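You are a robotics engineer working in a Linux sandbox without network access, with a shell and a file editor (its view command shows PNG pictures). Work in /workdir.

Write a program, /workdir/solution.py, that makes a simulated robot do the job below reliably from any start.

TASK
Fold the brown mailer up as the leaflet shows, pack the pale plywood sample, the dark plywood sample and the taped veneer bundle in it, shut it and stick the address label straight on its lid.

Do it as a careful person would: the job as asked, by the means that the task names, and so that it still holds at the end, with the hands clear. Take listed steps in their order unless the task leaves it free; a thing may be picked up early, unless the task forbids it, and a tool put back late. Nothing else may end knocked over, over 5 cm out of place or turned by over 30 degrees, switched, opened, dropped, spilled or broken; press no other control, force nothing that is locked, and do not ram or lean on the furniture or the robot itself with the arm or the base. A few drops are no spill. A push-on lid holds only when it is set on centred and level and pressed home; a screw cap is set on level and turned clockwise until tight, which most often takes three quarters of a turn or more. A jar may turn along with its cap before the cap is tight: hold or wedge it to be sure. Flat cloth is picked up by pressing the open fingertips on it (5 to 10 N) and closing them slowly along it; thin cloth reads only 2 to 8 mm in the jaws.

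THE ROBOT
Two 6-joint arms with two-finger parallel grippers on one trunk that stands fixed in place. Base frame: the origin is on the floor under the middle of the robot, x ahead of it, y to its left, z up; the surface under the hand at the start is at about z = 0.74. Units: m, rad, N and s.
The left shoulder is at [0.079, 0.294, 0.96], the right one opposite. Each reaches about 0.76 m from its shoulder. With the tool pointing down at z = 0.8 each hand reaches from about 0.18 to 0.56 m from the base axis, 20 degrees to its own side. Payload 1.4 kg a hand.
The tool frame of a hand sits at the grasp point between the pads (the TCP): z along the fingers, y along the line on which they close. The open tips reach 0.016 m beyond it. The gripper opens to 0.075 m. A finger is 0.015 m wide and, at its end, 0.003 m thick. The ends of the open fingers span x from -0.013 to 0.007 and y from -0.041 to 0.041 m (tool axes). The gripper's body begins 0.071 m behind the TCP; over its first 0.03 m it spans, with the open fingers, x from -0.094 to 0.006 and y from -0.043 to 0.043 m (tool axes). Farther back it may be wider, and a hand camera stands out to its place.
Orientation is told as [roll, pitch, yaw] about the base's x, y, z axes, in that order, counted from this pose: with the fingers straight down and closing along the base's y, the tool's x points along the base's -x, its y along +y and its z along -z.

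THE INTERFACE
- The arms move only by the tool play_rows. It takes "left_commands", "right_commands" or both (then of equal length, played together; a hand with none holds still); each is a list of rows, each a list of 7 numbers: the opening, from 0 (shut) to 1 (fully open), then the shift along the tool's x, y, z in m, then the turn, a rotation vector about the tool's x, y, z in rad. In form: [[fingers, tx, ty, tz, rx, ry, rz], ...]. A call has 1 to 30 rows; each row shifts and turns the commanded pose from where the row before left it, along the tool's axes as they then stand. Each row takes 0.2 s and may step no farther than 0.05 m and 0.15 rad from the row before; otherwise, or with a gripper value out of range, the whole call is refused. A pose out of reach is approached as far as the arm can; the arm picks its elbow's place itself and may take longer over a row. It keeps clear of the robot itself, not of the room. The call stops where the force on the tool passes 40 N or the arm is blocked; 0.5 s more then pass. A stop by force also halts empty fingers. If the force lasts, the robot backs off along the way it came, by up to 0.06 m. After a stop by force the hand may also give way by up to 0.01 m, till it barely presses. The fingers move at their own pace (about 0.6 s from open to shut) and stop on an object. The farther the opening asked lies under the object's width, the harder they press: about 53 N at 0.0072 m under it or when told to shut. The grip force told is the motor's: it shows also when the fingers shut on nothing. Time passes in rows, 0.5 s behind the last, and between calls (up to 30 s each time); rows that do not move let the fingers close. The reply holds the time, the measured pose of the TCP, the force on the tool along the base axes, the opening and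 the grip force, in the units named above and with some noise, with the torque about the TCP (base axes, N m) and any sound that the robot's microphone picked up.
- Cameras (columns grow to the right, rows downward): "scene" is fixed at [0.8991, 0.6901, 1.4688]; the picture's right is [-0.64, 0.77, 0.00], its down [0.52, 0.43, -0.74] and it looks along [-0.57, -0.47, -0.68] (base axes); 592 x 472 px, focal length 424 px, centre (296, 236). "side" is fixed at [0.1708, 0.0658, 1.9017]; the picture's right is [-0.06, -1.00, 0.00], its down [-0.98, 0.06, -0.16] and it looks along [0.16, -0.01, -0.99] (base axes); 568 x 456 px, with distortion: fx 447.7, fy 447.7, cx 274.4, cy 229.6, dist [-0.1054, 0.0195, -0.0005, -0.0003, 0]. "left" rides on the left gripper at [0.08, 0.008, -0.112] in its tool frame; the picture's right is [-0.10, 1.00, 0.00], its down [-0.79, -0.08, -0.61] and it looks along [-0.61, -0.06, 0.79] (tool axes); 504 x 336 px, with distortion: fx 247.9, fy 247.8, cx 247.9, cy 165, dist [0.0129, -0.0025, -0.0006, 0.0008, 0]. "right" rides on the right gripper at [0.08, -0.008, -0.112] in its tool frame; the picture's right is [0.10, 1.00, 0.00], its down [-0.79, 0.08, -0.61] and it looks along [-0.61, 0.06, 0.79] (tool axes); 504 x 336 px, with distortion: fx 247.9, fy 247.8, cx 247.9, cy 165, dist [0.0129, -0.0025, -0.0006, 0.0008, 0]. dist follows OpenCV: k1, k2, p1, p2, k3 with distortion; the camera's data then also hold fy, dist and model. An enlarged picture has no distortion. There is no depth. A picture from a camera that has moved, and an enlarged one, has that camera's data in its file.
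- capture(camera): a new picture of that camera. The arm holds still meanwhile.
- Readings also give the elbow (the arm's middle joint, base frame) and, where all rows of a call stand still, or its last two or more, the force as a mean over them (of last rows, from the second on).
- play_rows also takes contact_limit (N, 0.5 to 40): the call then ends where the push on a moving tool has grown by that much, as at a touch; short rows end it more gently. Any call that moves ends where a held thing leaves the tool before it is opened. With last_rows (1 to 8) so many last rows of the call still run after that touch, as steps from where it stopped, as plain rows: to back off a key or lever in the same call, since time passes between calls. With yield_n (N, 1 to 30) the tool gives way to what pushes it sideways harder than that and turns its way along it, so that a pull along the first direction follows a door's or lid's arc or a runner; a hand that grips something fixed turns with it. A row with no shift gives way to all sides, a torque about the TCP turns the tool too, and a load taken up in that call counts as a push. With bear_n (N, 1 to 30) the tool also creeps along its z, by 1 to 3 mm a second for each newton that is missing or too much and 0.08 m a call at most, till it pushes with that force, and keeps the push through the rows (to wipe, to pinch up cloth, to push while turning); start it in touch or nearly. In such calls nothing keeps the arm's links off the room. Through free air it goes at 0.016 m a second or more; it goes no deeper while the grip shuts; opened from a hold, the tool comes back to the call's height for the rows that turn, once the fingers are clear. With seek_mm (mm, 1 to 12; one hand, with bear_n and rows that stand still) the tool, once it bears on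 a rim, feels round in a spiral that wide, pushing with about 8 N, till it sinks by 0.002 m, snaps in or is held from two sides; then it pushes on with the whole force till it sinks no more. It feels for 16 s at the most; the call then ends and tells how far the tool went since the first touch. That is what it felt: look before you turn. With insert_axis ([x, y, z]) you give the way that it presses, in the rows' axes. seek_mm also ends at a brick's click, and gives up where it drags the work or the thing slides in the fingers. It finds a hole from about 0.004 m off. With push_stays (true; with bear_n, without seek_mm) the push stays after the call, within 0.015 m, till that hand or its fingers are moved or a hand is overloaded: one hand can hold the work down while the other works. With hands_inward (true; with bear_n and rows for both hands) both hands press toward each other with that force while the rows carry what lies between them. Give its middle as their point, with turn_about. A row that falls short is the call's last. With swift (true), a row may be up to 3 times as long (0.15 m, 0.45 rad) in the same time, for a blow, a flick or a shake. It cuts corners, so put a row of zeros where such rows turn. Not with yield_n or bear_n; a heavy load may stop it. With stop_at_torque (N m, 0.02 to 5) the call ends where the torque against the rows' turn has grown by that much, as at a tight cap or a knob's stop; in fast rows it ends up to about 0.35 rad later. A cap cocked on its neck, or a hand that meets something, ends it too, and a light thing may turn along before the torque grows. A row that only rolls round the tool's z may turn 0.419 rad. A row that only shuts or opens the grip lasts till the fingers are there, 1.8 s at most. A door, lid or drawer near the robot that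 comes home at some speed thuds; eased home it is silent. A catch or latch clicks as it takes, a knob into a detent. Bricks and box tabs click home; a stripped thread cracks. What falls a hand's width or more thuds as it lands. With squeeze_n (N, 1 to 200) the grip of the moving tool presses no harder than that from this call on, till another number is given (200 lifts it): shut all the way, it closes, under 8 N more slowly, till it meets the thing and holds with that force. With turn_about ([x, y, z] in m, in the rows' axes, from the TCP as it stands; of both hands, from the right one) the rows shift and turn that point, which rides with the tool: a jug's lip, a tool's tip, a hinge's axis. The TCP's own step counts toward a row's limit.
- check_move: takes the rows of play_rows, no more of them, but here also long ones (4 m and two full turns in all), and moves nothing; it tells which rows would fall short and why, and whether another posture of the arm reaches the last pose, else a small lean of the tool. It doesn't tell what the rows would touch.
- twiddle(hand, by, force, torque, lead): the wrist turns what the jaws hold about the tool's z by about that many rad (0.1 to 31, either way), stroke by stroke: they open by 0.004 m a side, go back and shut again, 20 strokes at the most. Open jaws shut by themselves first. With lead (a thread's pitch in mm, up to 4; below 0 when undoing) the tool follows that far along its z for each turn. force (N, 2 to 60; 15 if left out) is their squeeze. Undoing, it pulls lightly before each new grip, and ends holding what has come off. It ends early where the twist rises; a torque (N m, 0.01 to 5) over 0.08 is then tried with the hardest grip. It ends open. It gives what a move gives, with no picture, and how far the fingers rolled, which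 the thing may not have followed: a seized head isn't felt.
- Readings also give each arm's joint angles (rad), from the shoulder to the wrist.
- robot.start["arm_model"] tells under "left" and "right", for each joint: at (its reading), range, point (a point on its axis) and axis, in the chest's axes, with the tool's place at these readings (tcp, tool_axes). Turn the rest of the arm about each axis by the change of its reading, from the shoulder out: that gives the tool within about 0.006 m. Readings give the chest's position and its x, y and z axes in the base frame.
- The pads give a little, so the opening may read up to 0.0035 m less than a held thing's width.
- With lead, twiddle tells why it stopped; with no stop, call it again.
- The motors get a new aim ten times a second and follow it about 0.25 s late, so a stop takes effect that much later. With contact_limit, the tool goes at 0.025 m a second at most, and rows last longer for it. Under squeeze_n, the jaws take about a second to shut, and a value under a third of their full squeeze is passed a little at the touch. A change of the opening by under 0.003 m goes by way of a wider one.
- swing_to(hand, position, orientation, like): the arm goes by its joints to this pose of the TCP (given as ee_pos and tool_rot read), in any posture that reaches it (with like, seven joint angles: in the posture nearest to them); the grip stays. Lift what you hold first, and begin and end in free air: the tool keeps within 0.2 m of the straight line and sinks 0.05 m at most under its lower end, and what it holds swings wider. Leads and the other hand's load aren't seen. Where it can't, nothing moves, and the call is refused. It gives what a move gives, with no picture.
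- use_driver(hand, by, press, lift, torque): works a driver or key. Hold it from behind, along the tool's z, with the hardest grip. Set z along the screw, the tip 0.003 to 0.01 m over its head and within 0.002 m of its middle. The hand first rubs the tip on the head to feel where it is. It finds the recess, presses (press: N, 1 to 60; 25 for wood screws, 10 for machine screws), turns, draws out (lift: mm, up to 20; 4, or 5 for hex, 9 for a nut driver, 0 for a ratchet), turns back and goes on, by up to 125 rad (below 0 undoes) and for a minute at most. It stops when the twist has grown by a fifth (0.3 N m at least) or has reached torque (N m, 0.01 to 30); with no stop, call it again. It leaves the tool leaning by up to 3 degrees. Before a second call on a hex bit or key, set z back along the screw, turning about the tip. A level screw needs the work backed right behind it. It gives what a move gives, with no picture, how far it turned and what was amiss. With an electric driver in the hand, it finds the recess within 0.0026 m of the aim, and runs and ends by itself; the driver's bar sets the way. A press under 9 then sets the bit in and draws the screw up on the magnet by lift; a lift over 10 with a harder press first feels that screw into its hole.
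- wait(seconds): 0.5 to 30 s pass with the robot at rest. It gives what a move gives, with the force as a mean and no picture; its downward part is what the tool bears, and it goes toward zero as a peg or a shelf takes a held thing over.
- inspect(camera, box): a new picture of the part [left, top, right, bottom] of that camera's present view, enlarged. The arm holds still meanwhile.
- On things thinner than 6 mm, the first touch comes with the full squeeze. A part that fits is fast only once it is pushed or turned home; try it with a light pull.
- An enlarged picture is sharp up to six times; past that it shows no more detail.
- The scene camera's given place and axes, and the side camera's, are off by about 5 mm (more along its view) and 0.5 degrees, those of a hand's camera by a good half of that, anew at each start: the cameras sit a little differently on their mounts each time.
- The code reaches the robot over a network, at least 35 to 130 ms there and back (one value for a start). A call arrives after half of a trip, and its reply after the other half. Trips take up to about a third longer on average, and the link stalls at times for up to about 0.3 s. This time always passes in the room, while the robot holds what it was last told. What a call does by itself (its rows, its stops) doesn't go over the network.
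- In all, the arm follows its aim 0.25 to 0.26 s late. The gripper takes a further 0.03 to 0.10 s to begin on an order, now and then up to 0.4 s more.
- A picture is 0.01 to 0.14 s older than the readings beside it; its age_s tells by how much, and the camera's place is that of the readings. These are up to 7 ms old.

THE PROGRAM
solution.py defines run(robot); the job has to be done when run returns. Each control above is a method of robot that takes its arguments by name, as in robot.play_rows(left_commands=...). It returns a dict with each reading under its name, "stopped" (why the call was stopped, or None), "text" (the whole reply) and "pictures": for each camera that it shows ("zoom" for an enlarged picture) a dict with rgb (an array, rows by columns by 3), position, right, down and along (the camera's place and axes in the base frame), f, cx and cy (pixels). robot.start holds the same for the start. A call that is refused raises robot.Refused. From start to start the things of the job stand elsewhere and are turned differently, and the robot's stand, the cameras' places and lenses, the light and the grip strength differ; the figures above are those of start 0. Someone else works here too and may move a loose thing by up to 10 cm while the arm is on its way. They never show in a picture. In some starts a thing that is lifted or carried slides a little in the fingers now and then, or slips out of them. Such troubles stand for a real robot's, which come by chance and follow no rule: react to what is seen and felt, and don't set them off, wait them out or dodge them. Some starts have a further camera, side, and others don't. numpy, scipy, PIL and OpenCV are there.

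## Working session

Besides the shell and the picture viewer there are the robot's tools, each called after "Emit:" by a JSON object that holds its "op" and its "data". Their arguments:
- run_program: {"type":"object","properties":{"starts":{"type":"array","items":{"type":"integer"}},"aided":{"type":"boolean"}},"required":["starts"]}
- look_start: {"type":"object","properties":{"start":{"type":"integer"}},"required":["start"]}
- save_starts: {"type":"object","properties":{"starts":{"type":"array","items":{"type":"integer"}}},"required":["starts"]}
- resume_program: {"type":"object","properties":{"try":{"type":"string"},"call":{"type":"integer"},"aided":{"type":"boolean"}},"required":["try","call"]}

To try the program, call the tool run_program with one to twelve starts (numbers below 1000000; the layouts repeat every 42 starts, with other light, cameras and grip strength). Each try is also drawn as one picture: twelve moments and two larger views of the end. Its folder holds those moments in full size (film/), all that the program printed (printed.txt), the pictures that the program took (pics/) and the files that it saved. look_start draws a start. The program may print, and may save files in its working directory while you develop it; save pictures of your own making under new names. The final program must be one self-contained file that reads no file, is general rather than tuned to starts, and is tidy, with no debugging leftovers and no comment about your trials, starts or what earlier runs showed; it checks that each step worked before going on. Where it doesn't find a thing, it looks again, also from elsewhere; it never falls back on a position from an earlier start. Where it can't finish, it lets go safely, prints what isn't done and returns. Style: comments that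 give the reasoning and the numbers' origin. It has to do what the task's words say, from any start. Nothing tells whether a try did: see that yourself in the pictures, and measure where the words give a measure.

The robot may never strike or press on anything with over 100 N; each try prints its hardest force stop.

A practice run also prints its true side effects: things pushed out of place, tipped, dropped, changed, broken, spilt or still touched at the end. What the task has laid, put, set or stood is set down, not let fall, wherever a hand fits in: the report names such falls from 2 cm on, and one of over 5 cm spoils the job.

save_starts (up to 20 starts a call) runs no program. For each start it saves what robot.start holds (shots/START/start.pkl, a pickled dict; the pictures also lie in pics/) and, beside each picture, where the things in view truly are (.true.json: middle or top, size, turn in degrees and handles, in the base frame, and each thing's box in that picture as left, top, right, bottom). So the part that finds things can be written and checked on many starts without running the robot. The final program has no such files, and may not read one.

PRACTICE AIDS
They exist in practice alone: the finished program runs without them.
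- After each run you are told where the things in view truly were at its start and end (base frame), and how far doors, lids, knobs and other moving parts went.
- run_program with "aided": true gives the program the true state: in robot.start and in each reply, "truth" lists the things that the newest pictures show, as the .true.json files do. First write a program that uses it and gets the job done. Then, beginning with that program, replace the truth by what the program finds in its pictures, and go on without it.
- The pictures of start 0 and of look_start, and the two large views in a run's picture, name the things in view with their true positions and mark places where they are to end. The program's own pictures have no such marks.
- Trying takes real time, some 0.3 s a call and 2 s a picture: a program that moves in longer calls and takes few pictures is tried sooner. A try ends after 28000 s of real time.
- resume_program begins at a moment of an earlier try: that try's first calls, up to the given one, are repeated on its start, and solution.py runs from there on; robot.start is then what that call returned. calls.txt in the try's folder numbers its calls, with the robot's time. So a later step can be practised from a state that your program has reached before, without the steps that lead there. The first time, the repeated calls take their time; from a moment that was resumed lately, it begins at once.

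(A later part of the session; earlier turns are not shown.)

```bash
cd /workdir; cat src/lib.py src/geo.py
```

```text
import numpy as np, cv2, time, copy, pickle, os, re
from scipy.spatial.transform import Rotation as Rot
np.set_printoptions(precision=1,suppress=True,linewidth=200)
A=np.array; rad=np.radians; deg=np.degrees; norm=np.linalg.norm
START=int((os.path.basename(os.getcwd())+'start0').split('start')[1]); VAR=START//42
LOG=open('log.txt','w'); REC=open('rec.pkl','wb')
def log(*a): print(*a,file=LOG,flush=True)
def unit(v): v=A(v,float); return v/norm(v)
def expm(v): return cv2.Rodrigues(A(v,float))[0]
def logm(R): return Rot.from_matrix(R).as_rotvec()
def rot(ax,d): return expm(unit(ax)*rad(d))
def frame(z,x):
    z=unit(z); x=unit(A(x,float)-z*(z@A(x,float))); return np.stack([x,np.cross(z,x),z],1)
def dirv(tilt,az): return A([np.sin(rad(tilt))*np.cos(rad(az)),np.sin(rad(tilt))*np.sin(rad(az)),-np.cos(rad(tilt))])
def aim(tilt,az,roll=0):
    """tool pointing toward az, tilt from straight down; roll 0 has the camera underneath/behind, +90 on the left of the pointing way"""
    return frame(dirv(tilt,az),dirv(tilt-90,az))@rot(Z,roll)
X,Y,Z=np.eye(3)
TIP=A([2.,0,15]); KJ=A([80,80,80,10,10,10.]); DEAD=rad([.24,.68,.42,.3,.4,.4]); TABLE=740.; GIVE=A([.001,.001,.0008,.006,.006,.006])
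LIM=A([[-2.583,3.019],[-1.536,2.059],[.035,3.054],[-1.536,1.536],[.035,3.107],[-2.059,2.059]])
LEFT,RIGHT=-1,1; NAME={LEFT:'left',RIGHT:'right'}
L1,L2,L3,KINK,WRIST=264.,252.3,73.5,.2405,A([44.,0,167.])
class Short(Exception): pass
class Stopped(Short): pass
def fk(h,q):
    """place and axes of the tool, and a point on each joint's axis and that axis, for joint angles q[...,6]"""
    q1,q2,q3,q4,q5,q6=np.moveaxis(q[...,None],-2,0); sin,cos=np.sin,np.cos
    er=X*cos(h*q1)+Y*sin(h*q1); et=Y*cos(h*q1)-X*sin(h*q1); d=lambda a:er*sin(a)+Z*cos(a); ph=q2+q3+q4
    p0=A([60,-300*h,960.])+0*er; p1=p0+20*er; p2=p1+L1*d(q2); p3=p2+L2*d(q2+q3-KINK); w=p3+L3*d(ph)
    x=d(ph+np.pi/2); y=et*sin(q5)-h*d(ph)*cos(q5); z=h*et*cos(q5)+d(ph)*sin(q5)
    R=np.stack([x*cos(q6)+h*y*sin(q6),y*cos(q6)-h*x*sin(q6),z],-1)
    return w+R@WRIST,R,np.stack([p0,p1,p2,p3,w,w],-2),np.stack([h*Z+0*er,et,et,et,h*x,h*z],-2)
def ik(h,p,R):
    """joint angles for poses p[...,3], R[...,3,3] and the least distance to a joint's end (below 0: out of reach)"""
    w=p-R@WRIST-[60,-300*h,960]; az=np.arctan2(w[...,1],w[...,0]); er=np.stack([np.cos(az),np.sin(az),0*az],-1); et=np.cross(Z,er)
    dot=lambda a,b:(a*b).sum(-1); x,z=R[...,0],R[...,2]
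    be=np.arcsin(np.clip(dot(z,et),-1,1)); ph=np.arctan2(dot(z,er),z[...,2])%(2*np.pi)
    n=-er*np.cos(ph)[...,None]+Z*np.sin(ph)[...,None]; ro=np.arctan2(dot(x,np.cross(n,z)),-dot(x,n))
    r=dot(w,er)-20-L3*np.sin(ph); u=w[...,2]-L3*np.cos(ph); c=(r*r+u*u-L1*L1-L2*L2)/(2*L1*L2); e=np.arccos(np.clip(c,-1,1))
    q2=np.arctan2(r,u)-np.arctan2(L2*np.sin(e),L1+L2*np.cos(e)); q=np.stack([h*az,q2,e+KINK,ph-q2-e-KINK,np.pi/2-h*be,h*ro],-1)
    return q,np.minimum(np.minimum(q-LIM[:,0],LIM[:,1]-q).min(-1),2*(.97-c))
class G:
    """goal of a hand: tool point pt at p with axes R (box frame), opening g in mm, pressing with F"""
    def __init__(s,p,R,g=0,F=(0,0,0),pt=TIP): s.p=A(p,float); s.R=R; s.g=g; s.F=A(F,float); s.pt=A(pt,float)
    def but(s,**k):
        d=dict(p=s.p,R=s.R,g=s.g,F=s.F,pt=s.pt); d.update(k); return G(**d)
    def by(s,*d,**k): return s.but(p=s.p+A(d),**k)
    def side(s,h):
        if h==RIGHT: return s
        m=A([-1,1,1]); t=A([1,-1,1]); return G(s.p*m,m[:,None]*s.R*t,s.g,s.F*m,s.pt*t)
def mount(h): return frame([-.609,h*.0597,.791],[h*.0975,.9952,0]),A([80,-8.*h,-111.6])
def weight(O,W,hand):
    """torque of the arm's own weight about each joint, N m"""
    c=A([O[0],(O[1]+O[2])/2,(O[2]+O[3])/2,O[4],O[4],hand]); m=A([0,1.2,1,.5,0,.9])*.00981
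    M=np.cumsum(m[::-1])[::-1]; lever=np.cumsum((c*m[:,None])[::-1],0)[::-1]-O*M[:,None]
    return lever[:,0]*W[:,1]-lever[:,1]*W[:,0]
# spread of the hidden errors: joint zeros, joint give per N m, joint play, link lengths, base tilt, base shift, camera turn, camera shift
SPREAD=np.r_[rad([2,1.5,1.5,2.5,1.5,4]),0,.001,.001,.005,.005,0,rad([.06]*6),[2]*5,rad([.5,.5]),12,12,4,rad([.25]*3),3,3,3]
USUAL=np.r_[[0]*6,0,.0009,.0005,.005,.005,0,rad([-.13,-.04,-.01,0,-.07,-.04]),[0]*16]
def true_pose(h,q,play,cal):
    p,R,O,W=fk(h,q); p,R,O,W=fk(h,q+cal[:6]+cal[6:12]*weight(O,W,p+R@[-44,0,-90.])+cal[12:18]*play/DEAD)
    d=O[1:5]-O[:4]; p=p+cal[18:22]@(d/norm(d,axis=1)[:,None])+cal[22]*W[1]; Q=expm([cal[23],cal[24],0])
    return O[0]+Q@(p-O[0])+cal[25:28],Q@R
def true_camera(h,q,play,cal):
    p,R=true_pose(h,q,play,cal); Rm,pm=mount(h); return R@expm(cal[28:31])@Rm,p+R@(pm+cal[31:34])
class Arm:
    def __init__(s,h,start): s.h=h; s.cal=USUAL.copy(); s.doubt=np.eye(len(USUAL)); s.read(start); s.g=s.opening; s.rest(); s.astray=False
    def pose(s,q): return true_pose(s.h,q,s.play,s.cal)
    def solve(s,p,R,q):
        """joint readings that truly put the tool at p, R; q is a posture near by"""
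        for _ in range(2):
            pt,Rt=s.pose(q); pn,Rn,_,_=fk(s.h,q); q,m=ik(s.h,p+pn-pt,R@Rt.T@Rn)
        return q,m
    def read(s,l):
        n=NAME[s.h]; s.qm=np.delete(A(l[n+'_joint angles']),2); s.opening=l[n+'_opening']*1000; s.force=A(l[n+'_force']); s.grip=l[n+'_grasp_force']
    def rest(s): s.q=s.qm.copy(); s.qc=s.qm.copy(); s.F=np.zeros(3); s.play=np.zeros(6); s.bend=np.zeros(6); s.trim=np.zeros(6); s.pt=TIP
    def state(s): return {k:getattr(s,k) for k in('q','qc','F','play','bend','trim','pt','g','cal')}
class Rig:
    def __init__(s,robot):
        s.r=robot; s.last=robot.start; s.arm={h:Arm(h,robot.start) for h in NAME}; s.th={}; s.ang={}
        s.cams=dict(robot.start['pictures'])
        if CMD:
            for h in NAME: s.arm[h].__dict__.update(CMD[h])
            s.th,s.ang=CMD['th'],CMD['ang']; s.set(*CMD['box'])
        s.truth()
    def truth(s):
        for t in s.last.get('truth',[]):
            s.th[t['name']]=t
            if 'now' in t: s.ang[''.join(w[0] for w in t['name'].split()[2:])]=t['now']
    def box(s):
        m=s.th['brown mailer']; s.set(m['centre'][0]*1000,m['centre'][1]*1000,m['yaw']); s.blocks={}; s.things={}
        for n,t in s.th.items():
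            c=A(t['centre'])*1000 if 'centre' in t else 0
            if n=='address label':
                s.things['label']=(*c[:2],t['yaw']); s.feeder=getattr(s,'feeder',None) or Block([*(c+38*rot(Z,t['yaw'])@Y)[:2],777],t['yaw'],[60,59,38]); s.blocks['feeder']=s.feeder
            elif 'sample' in n or 'bundle' in n: k=n.split()[0]; s.things[k]=(*c[:2],t['yaw']); s.blocks[k]=Block(c,t['yaw'],A(t['size'])*500)
    def set(s,x,y,yaw): s.c=A([x,y,TABLE]); s.yaw=yaw; s.M=rot(Z,yaw)
    def into(s,g,pose):
        """a goal given in the frame of a thing at this pose, in the mailer's frame"""
        M=s.M.T@rot(Z,pose[2]); return g.but(p=s.M.T@([*pose[:2],TABLE]-s.c)+M@g.p,R=M@g.R,F=M@g.F)
    def world(s,x,y,yaw): return (*(s.c+s.M@[x,y,0])[:2],s.yaw+yaw)
    def at(s,h,pt=TIP):
        p,R=s.arm[h].pose(s.arm[h].qm-s.arm[h].bend); return s.M.T@(p+R@pt-s.c)
    def axes(s,h): return s.M.T@s.arm[h].pose(s.arm[h].qm-s.arm[h].bend)[1]
    def goal(s,h,pt=TIP):
        a=s.arm[h]; p,R=a.pose(a.q); return G(s.M.T@(p+R@pt-s.c),s.M.T@R,a.g,s.M.T@a.F,pt)
    def need(s,h):
        """the further force that would bring the tool point to its goal"""
        a=s.arm[h]; p,R,O,W=fk(h,a.q); J=np.cross(W,p+R@a.pt-O); C=J.T@(J/KJ[:,None])/1000+1.5*np.eye(3)
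        return s.M.T@np.linalg.solve(C,s.M@(s.goal(h,a.pt).p-s.at(h,a.pt)))
    def go(s,T,v=40,tag='',hold=0,w=0.12,rows=1,tries=1,**k):
        T={h:(g if isinstance(g,list) else [g]) for h,g in T.items()}
        seq={h:[] for h in T}; cur={h:s.arm[h].state() for h in T}
        for i in range(max(map(len,T.values()))):
            n=rows; leg={}
            for h,gs in T.items():
                g=gs[min(i,len(gs)-1)]; c=cur[h]; p,R=s.arm[h].pose(c['q']); p=p+R@g.pt
                dp=s.c+s.M@g.p-p; dr=logm(R.T@s.M@g.R); dF=s.M@g.F-c['F']; leg[h]=(g,p,R,dp,dr,dF,c['F'],c['g'],c['pt'])
                n=max(n,int(np.ceil(max(norm(dp)/v,norm(dr)/w,norm(dF)/5)-1e-3)))
            for h,(g,p,R,dp,dr,dF,F0,g0,pt0) in leg.items():
                for j in range(1,n+1):
                    u=j/n; c=cur[h]; Q=R@expm(dr*u); P=p+dp*u; q,m=s.arm[h].solve(P-Q@g.pt,Q,c['q'])
                    if m<-.03: raise Short(f'{tag} {h} ik {deg(m):.0f} leg {i} {deg(q).round()}')
                    pn,Rn,O,W=fk(h,q); F=F0+dF*u; play=np.clip(c['play']+2*(q-c['q']),-DEAD,DEAD)
                    J=np.cross(W,pn+Rn@(pt0+(g.pt-pt0)*u)-O); tau=J@F/1000; tau*=min(1,92/(norm(tau*(1/KJ+GIVE)@J)+1e-6))
                    qc=np.clip(q+play+c['trim']+tau*(1/KJ+GIVE),LIM[:,0]+.01,LIM[:,1]-.01)
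                    cur[h]=dict(q=q,bend=tau*GIVE,trim=c['trim'],qc=qc,F=F,play=play,pt=g.pt,g=g0+(g.g-g0)*u); seq[h].append(cur[h])
        for h in seq: seq[h]+=[seq[h][-1]]*hold
        others={h:s.goal(h,a.pt) for h,a in s.arm.items() if h not in T and a.F.any()}
        try: s.play(seq,tag,**k)
        except Stopped:
            if not tries: raise
            if others: s.go(others,tries=0)
            left={h:g[int(np.argmin([norm(e.p-s.at(h,e.pt)) for e in g])):] for h,g in T.items()}; s.go(left,v=v*.7,tag=tag,hold=hold,w=w,tries=tries-1,**k)
    def exact(s,h,g,within=1.2,**k):
        """goes to a goal in free air and takes out what the joints' friction leaves"""
        s.go({h:g},**k); a=s.arm[h]
        for _ in range(4):
            if max(norm(s.at(h,pt)-s.goal(h,pt).p) for pt in(TIP+Y*a.g/2,TIP-Y*a.g/2))<within: break
            e=np.clip(a.q-a.qm,-.02,.02); s.play({h:[dict(a.state(),trim=a.trim+e,qc=a.qc+e)]},'')
    def grip(s,h,g,hold=1,**k):
        a=s.arm[h]; s.go({h:s.goal(h,a.pt).but(g=g)},hold=hold,**k)
    def joints(s,Q,g=None,tag=''):
        seq={}
        for h,way in Q.items():
            a=s.arm[h]; q0,play=a.q,a.play; seq[h]=[]
            for q in np.atleast_2d(way):
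                play=np.clip(play+2*(q-q0),-DEAD,DEAD); n=int(np.ceil(np.abs(q-q0).max()/.1))
                seq[h]+=[dict(q=v,qc=v+play,F=np.zeros(3),play=play,bend=np.zeros(6),trim=np.zeros(6),pt=TIP,g=a.g if g is None else g) for v in np.linspace(q0,q,n+1)[1:]]; q0=q
        n=max(map(len,seq.values()))
        if n: s.play({h:v+v[-1:]*(n-len(v)) for h,v in seq.items() if v},tag)
    def anchor(s,h):
        """rows are relative; after one that fell short, a swing to the present pose makes the commanded pose known again"""
        a=s.arm[h]; p,R,_,_=fk(h,a.qc); before=a.qm-a.qc
        s.last={**s.last,**s.r.swing_to(hand=NAME[h],position=list(p/1000),orientation=list(Rot.from_matrix(R@np.diag([-1,1,-1])).as_euler('xyz')),like=list(np.insert(a.qc,2,0)))}
        a.read(s.last); a.astray=False; log('anchor',deg(before),deg(a.qm-a.qc))
    def balls(s,h): a=s.arm[h]; return balls(h,a.q+a.cal[:6],a.g)+a.cal[25:28].astype(np.float32)
    def play(s,seq,tag,**k):
        T=seq; h=list(T)[0]
        steps=[]; first=prev={h:s.arm[h].state() for h in T}
        for i in range(len(seq[h])):
            ends={h:(fk(h,prev[h]['qc']),fk(h,seq[h][i]['qc'])) for h in T}
            n=int(np.ceil(max(max(norm(b[0]-a[0])/48,norm(logm(a[1].T@b[1]))/.145,1e-3) for a,b in ends.values())))
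            for j in range(1,n+1): steps.append({h:dict(seq[h][i],qc=prev[h]['qc']+(seq[h][i]['qc']-prev[h]['qc'])*j/n) for h in T})
            prev={h:seq[h][i] for h in T}
        for i in range(0,len(steps),30):
            kw={NAME[h]+'_commands':[] for h in T}
            for st in steps[i:i+30]:
                for h,c in st.items():
                    a=s.arm[h]; p,R,_,_=fk(h,a.qc); p1,R1,_,_=fk(h,c['qc']); a.__dict__.update(c)
                    kw[NAME[h]+'_commands'].append([float(np.clip(c['g']/75,0,1)),*(R.T@(p1-p)/1000),*logm(R.T@R1)])
            s.last=s.r.play_rows(**kw,**k); s.truth()
            for a in s.arm.values(): a.read(s.last)
            extra=[l for l in s.last['text'].split('\n') if len(l)>100 or not l.startswith(('t:','left_','right_','chest','left joints','right joints','stops so far'))]
            if extra: log('   !!',' | '.join(extra)[:400])
            reset=any('commanded pose is now' in l for l in extra)
            if reset:
                for h in s.arm: s.arm[h].rest()
            pickle.dump((tag,{**{h:a.state() for h,a in s.arm.items()},'th':s.th,'ang':s.ang,'box':(*s.c[:2],s.yaw)},{a:b for a,b in s.last.items() if a!='pictures'}),REC); REC.flush()
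            if reset: s.show(tag,T); log('   q',deg(s.arm[h].qm).round()); raise Stopped('stopped')
            short=re.findall(r'(left|right) hand out of reach.*?row (\d+).*?short by ([\d.]+) m',s.last['text'])
            if short:
                k=i+min(int(row) for _,row,_ in short)-1
                for h in T:
                    a=s.arm[h]; a.__dict__.update(steps[k]); before=steps[k-1][h] if k else first[h]; lack=max([float(m)*1000 for n,_,m in short if n==NAME[h]],default=0)
                    a.qc=a.qc+(before['qc']-a.qc)*min(1,lack/(norm(fk(h,a.qc)[0]-fk(h,before['qc'])[0])+1e-6)); a.astray=a.astray or lack>0
                s.show(tag,T)
                if not all(norm(s.arm[h].F)>3 for h in T): raise Short('short')
                return
        if tag: s.show(tag,T)
    def follow(s,h,goals,cap=5,tags=None,**k):
        dF=np.zeros(3)
        for i,g in enumerate(goals):
            s.go({h:g.but(F=g.F+dF)},tag=f'{tags}{i}' if tags else '',**k); dF=dF+.7*s.need(h); dF*=min(1,cap/norm(dF))
    def show(s,tag='',T=(LEFT,RIGHT)):
        o=f"{tag} {s.last['t']}"; f=lambda v:' '.join(f'{x:.0f}' for x in v)
        for h in T:
            a=s.arm[h]; t=s.at(h,a.pt)
            o+=f" {NAME[h][0].upper()}[{f(t)}] d[{f(t-s.goal(h,a.pt).p)}] F[{f(s.M.T@a.force)}]"+(f" o{a.opening:.0f}" if a.opening>.5 else '')
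        if 'brown mailer' in s.th:
            m=s.th['brown mailer']; t=f" box[{f(s.M.T@(A(m['centre'])*1000-s.c))}]{m['yaw']-s.yaw:.0f}/{m['tilt']}".replace('-0','0')
            if t!=getattr(s,'bt',''): o+=t
            s.bt=t
        old=getattr(s,'shown',{}); log(o.replace('-0','0'),' '.join(f'{k}={v:.0f}' for k,v in sorted(s.ang.items()) if abs(v-old.get(k,0))>1.9))
        s.shown={k:(v if abs(v-old.get(k,0))>1.9 else old.get(k,0)) for k,v in s.ang.items()}
    def zoom(s,cam,p=(0,0,30),w=400):
        if cam not in s.cams: s.cams.update(s.r.capture(camera=cam)['pictures'])
        c=s.cams[cam]; d=(s.c+s.M@A(p,float))/1000-c['position']; z=d@c['along']; u=A([c['cx'],c['cy']])+c['f']*A([d@c['right'],d@c['down']])/z
        h=w/1000*c['f']/z/2; H,Wd=c['rgb'].shape[:2]
        s.last={**s.last,**s.r.inspect(camera=cam,box=[max(0,int(u[0]-h)),max(0,int(u[1]-h*.8)),min(Wd,int(u[0]+h)),min(H,int(u[1]+h*.8))])}; s.truth()
# ---- blank model (mm, box frame; origin on the table under the middle of the base) ----
def _mirror(half): return half+[(-x,y) for x,y in half[::-1]]
def _arc(cx,cy,r,a,b,n=4): return [(cx+r*np.cos(t),cy+r*np.sin(t)) for t in rad(np.linspace(a,b,n))]
PANELS={
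 'base':(None,None,None,_mirror([(103.3,-61.5),(103.3,61.5)])),
 'fw':('base',(0,-61.5),(0,-1),_mirror([(0,-114.6),(7.8,-117.8),(11,-125.6),(101.2,-125.6),(101.2,-61.5)])[:-1]),
 'bw':('base',(0,61.5),(0,1),_mirror([(101.2,61.5),(101.2,124.3)])),
 'l':('bw',(0,124.3),(0,1),_mirror([(93.4,124.3),(93.4,244.2)])),
 'tf':('l',(0,244.2),(0,1),_mirror([(88.2,244.2)]+_arc(65.2,280.2,23,0,90))),
}
for _n,_s in (('r',1),('l',-1)):
    _m=lambda P,t=1:[(_s*x,t*y) for x,y in P]
    _ear=[(100,66),(154.6,66),(158.6,70),(158.6,107.6),(133.4,121.2),(100,123.6)]
    PANELS[_n+'fe']=('fw',(_s*100,0),(_s,0),_m(_ear,-1))
    PANELS[_n+'be']=('bw',(_s*100,0),(_s,0),_m(_ear))
    PANELS[_n+'ow']=('base',(_s*103.3,0),(_s,0),_m([(103.3,-63.2),(166.3,-63.2),(166.3,63.2),(103.3,63.2)]))
    PANELS[_n+'wt']=(_n+'ow',(_s*166.3,0),(_s,0),_m([(166.3,-59),(173.1,-59),(173.1,59),(166.3,59)]))
    PANELS[_n+'iw']=(_n+'wt',(_s*173.1,0),(_s,0),_m([(173.1,-58.8),(235.8,-56.2),(235.8,56.2),(173.1,58.8)]))
    PANELS[_n+'lw']=('l',(_s*92,0),(_s,0),_m([(92,238.8),(147,220),(147,178.8),(132.6,155.6),(120.6,140.8),(110.6,133.6),(100.6,129.6),(92,128.4)]))
def fold(ang):
    """rotation and shift that take each flat panel's points to where they are at these crease angles"""
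    T={}
    for n,(par,at,out,_) in PANELS.items():
        if par is None: T[n]=(np.eye(3),np.zeros(3)); continue
        h=A([at[0],at[1],1.5]); R=rot([out[1],-out[0],0],ang.get(n,0)); Rp,tp=T[par]
        T[n]=(Rp@R,Rp@(h-R@h)+tp)
    return T
def on(ang,n,x,y,z=1.5): R,t=fold(ang)[n]; return R@A([x,y,z])+t
```

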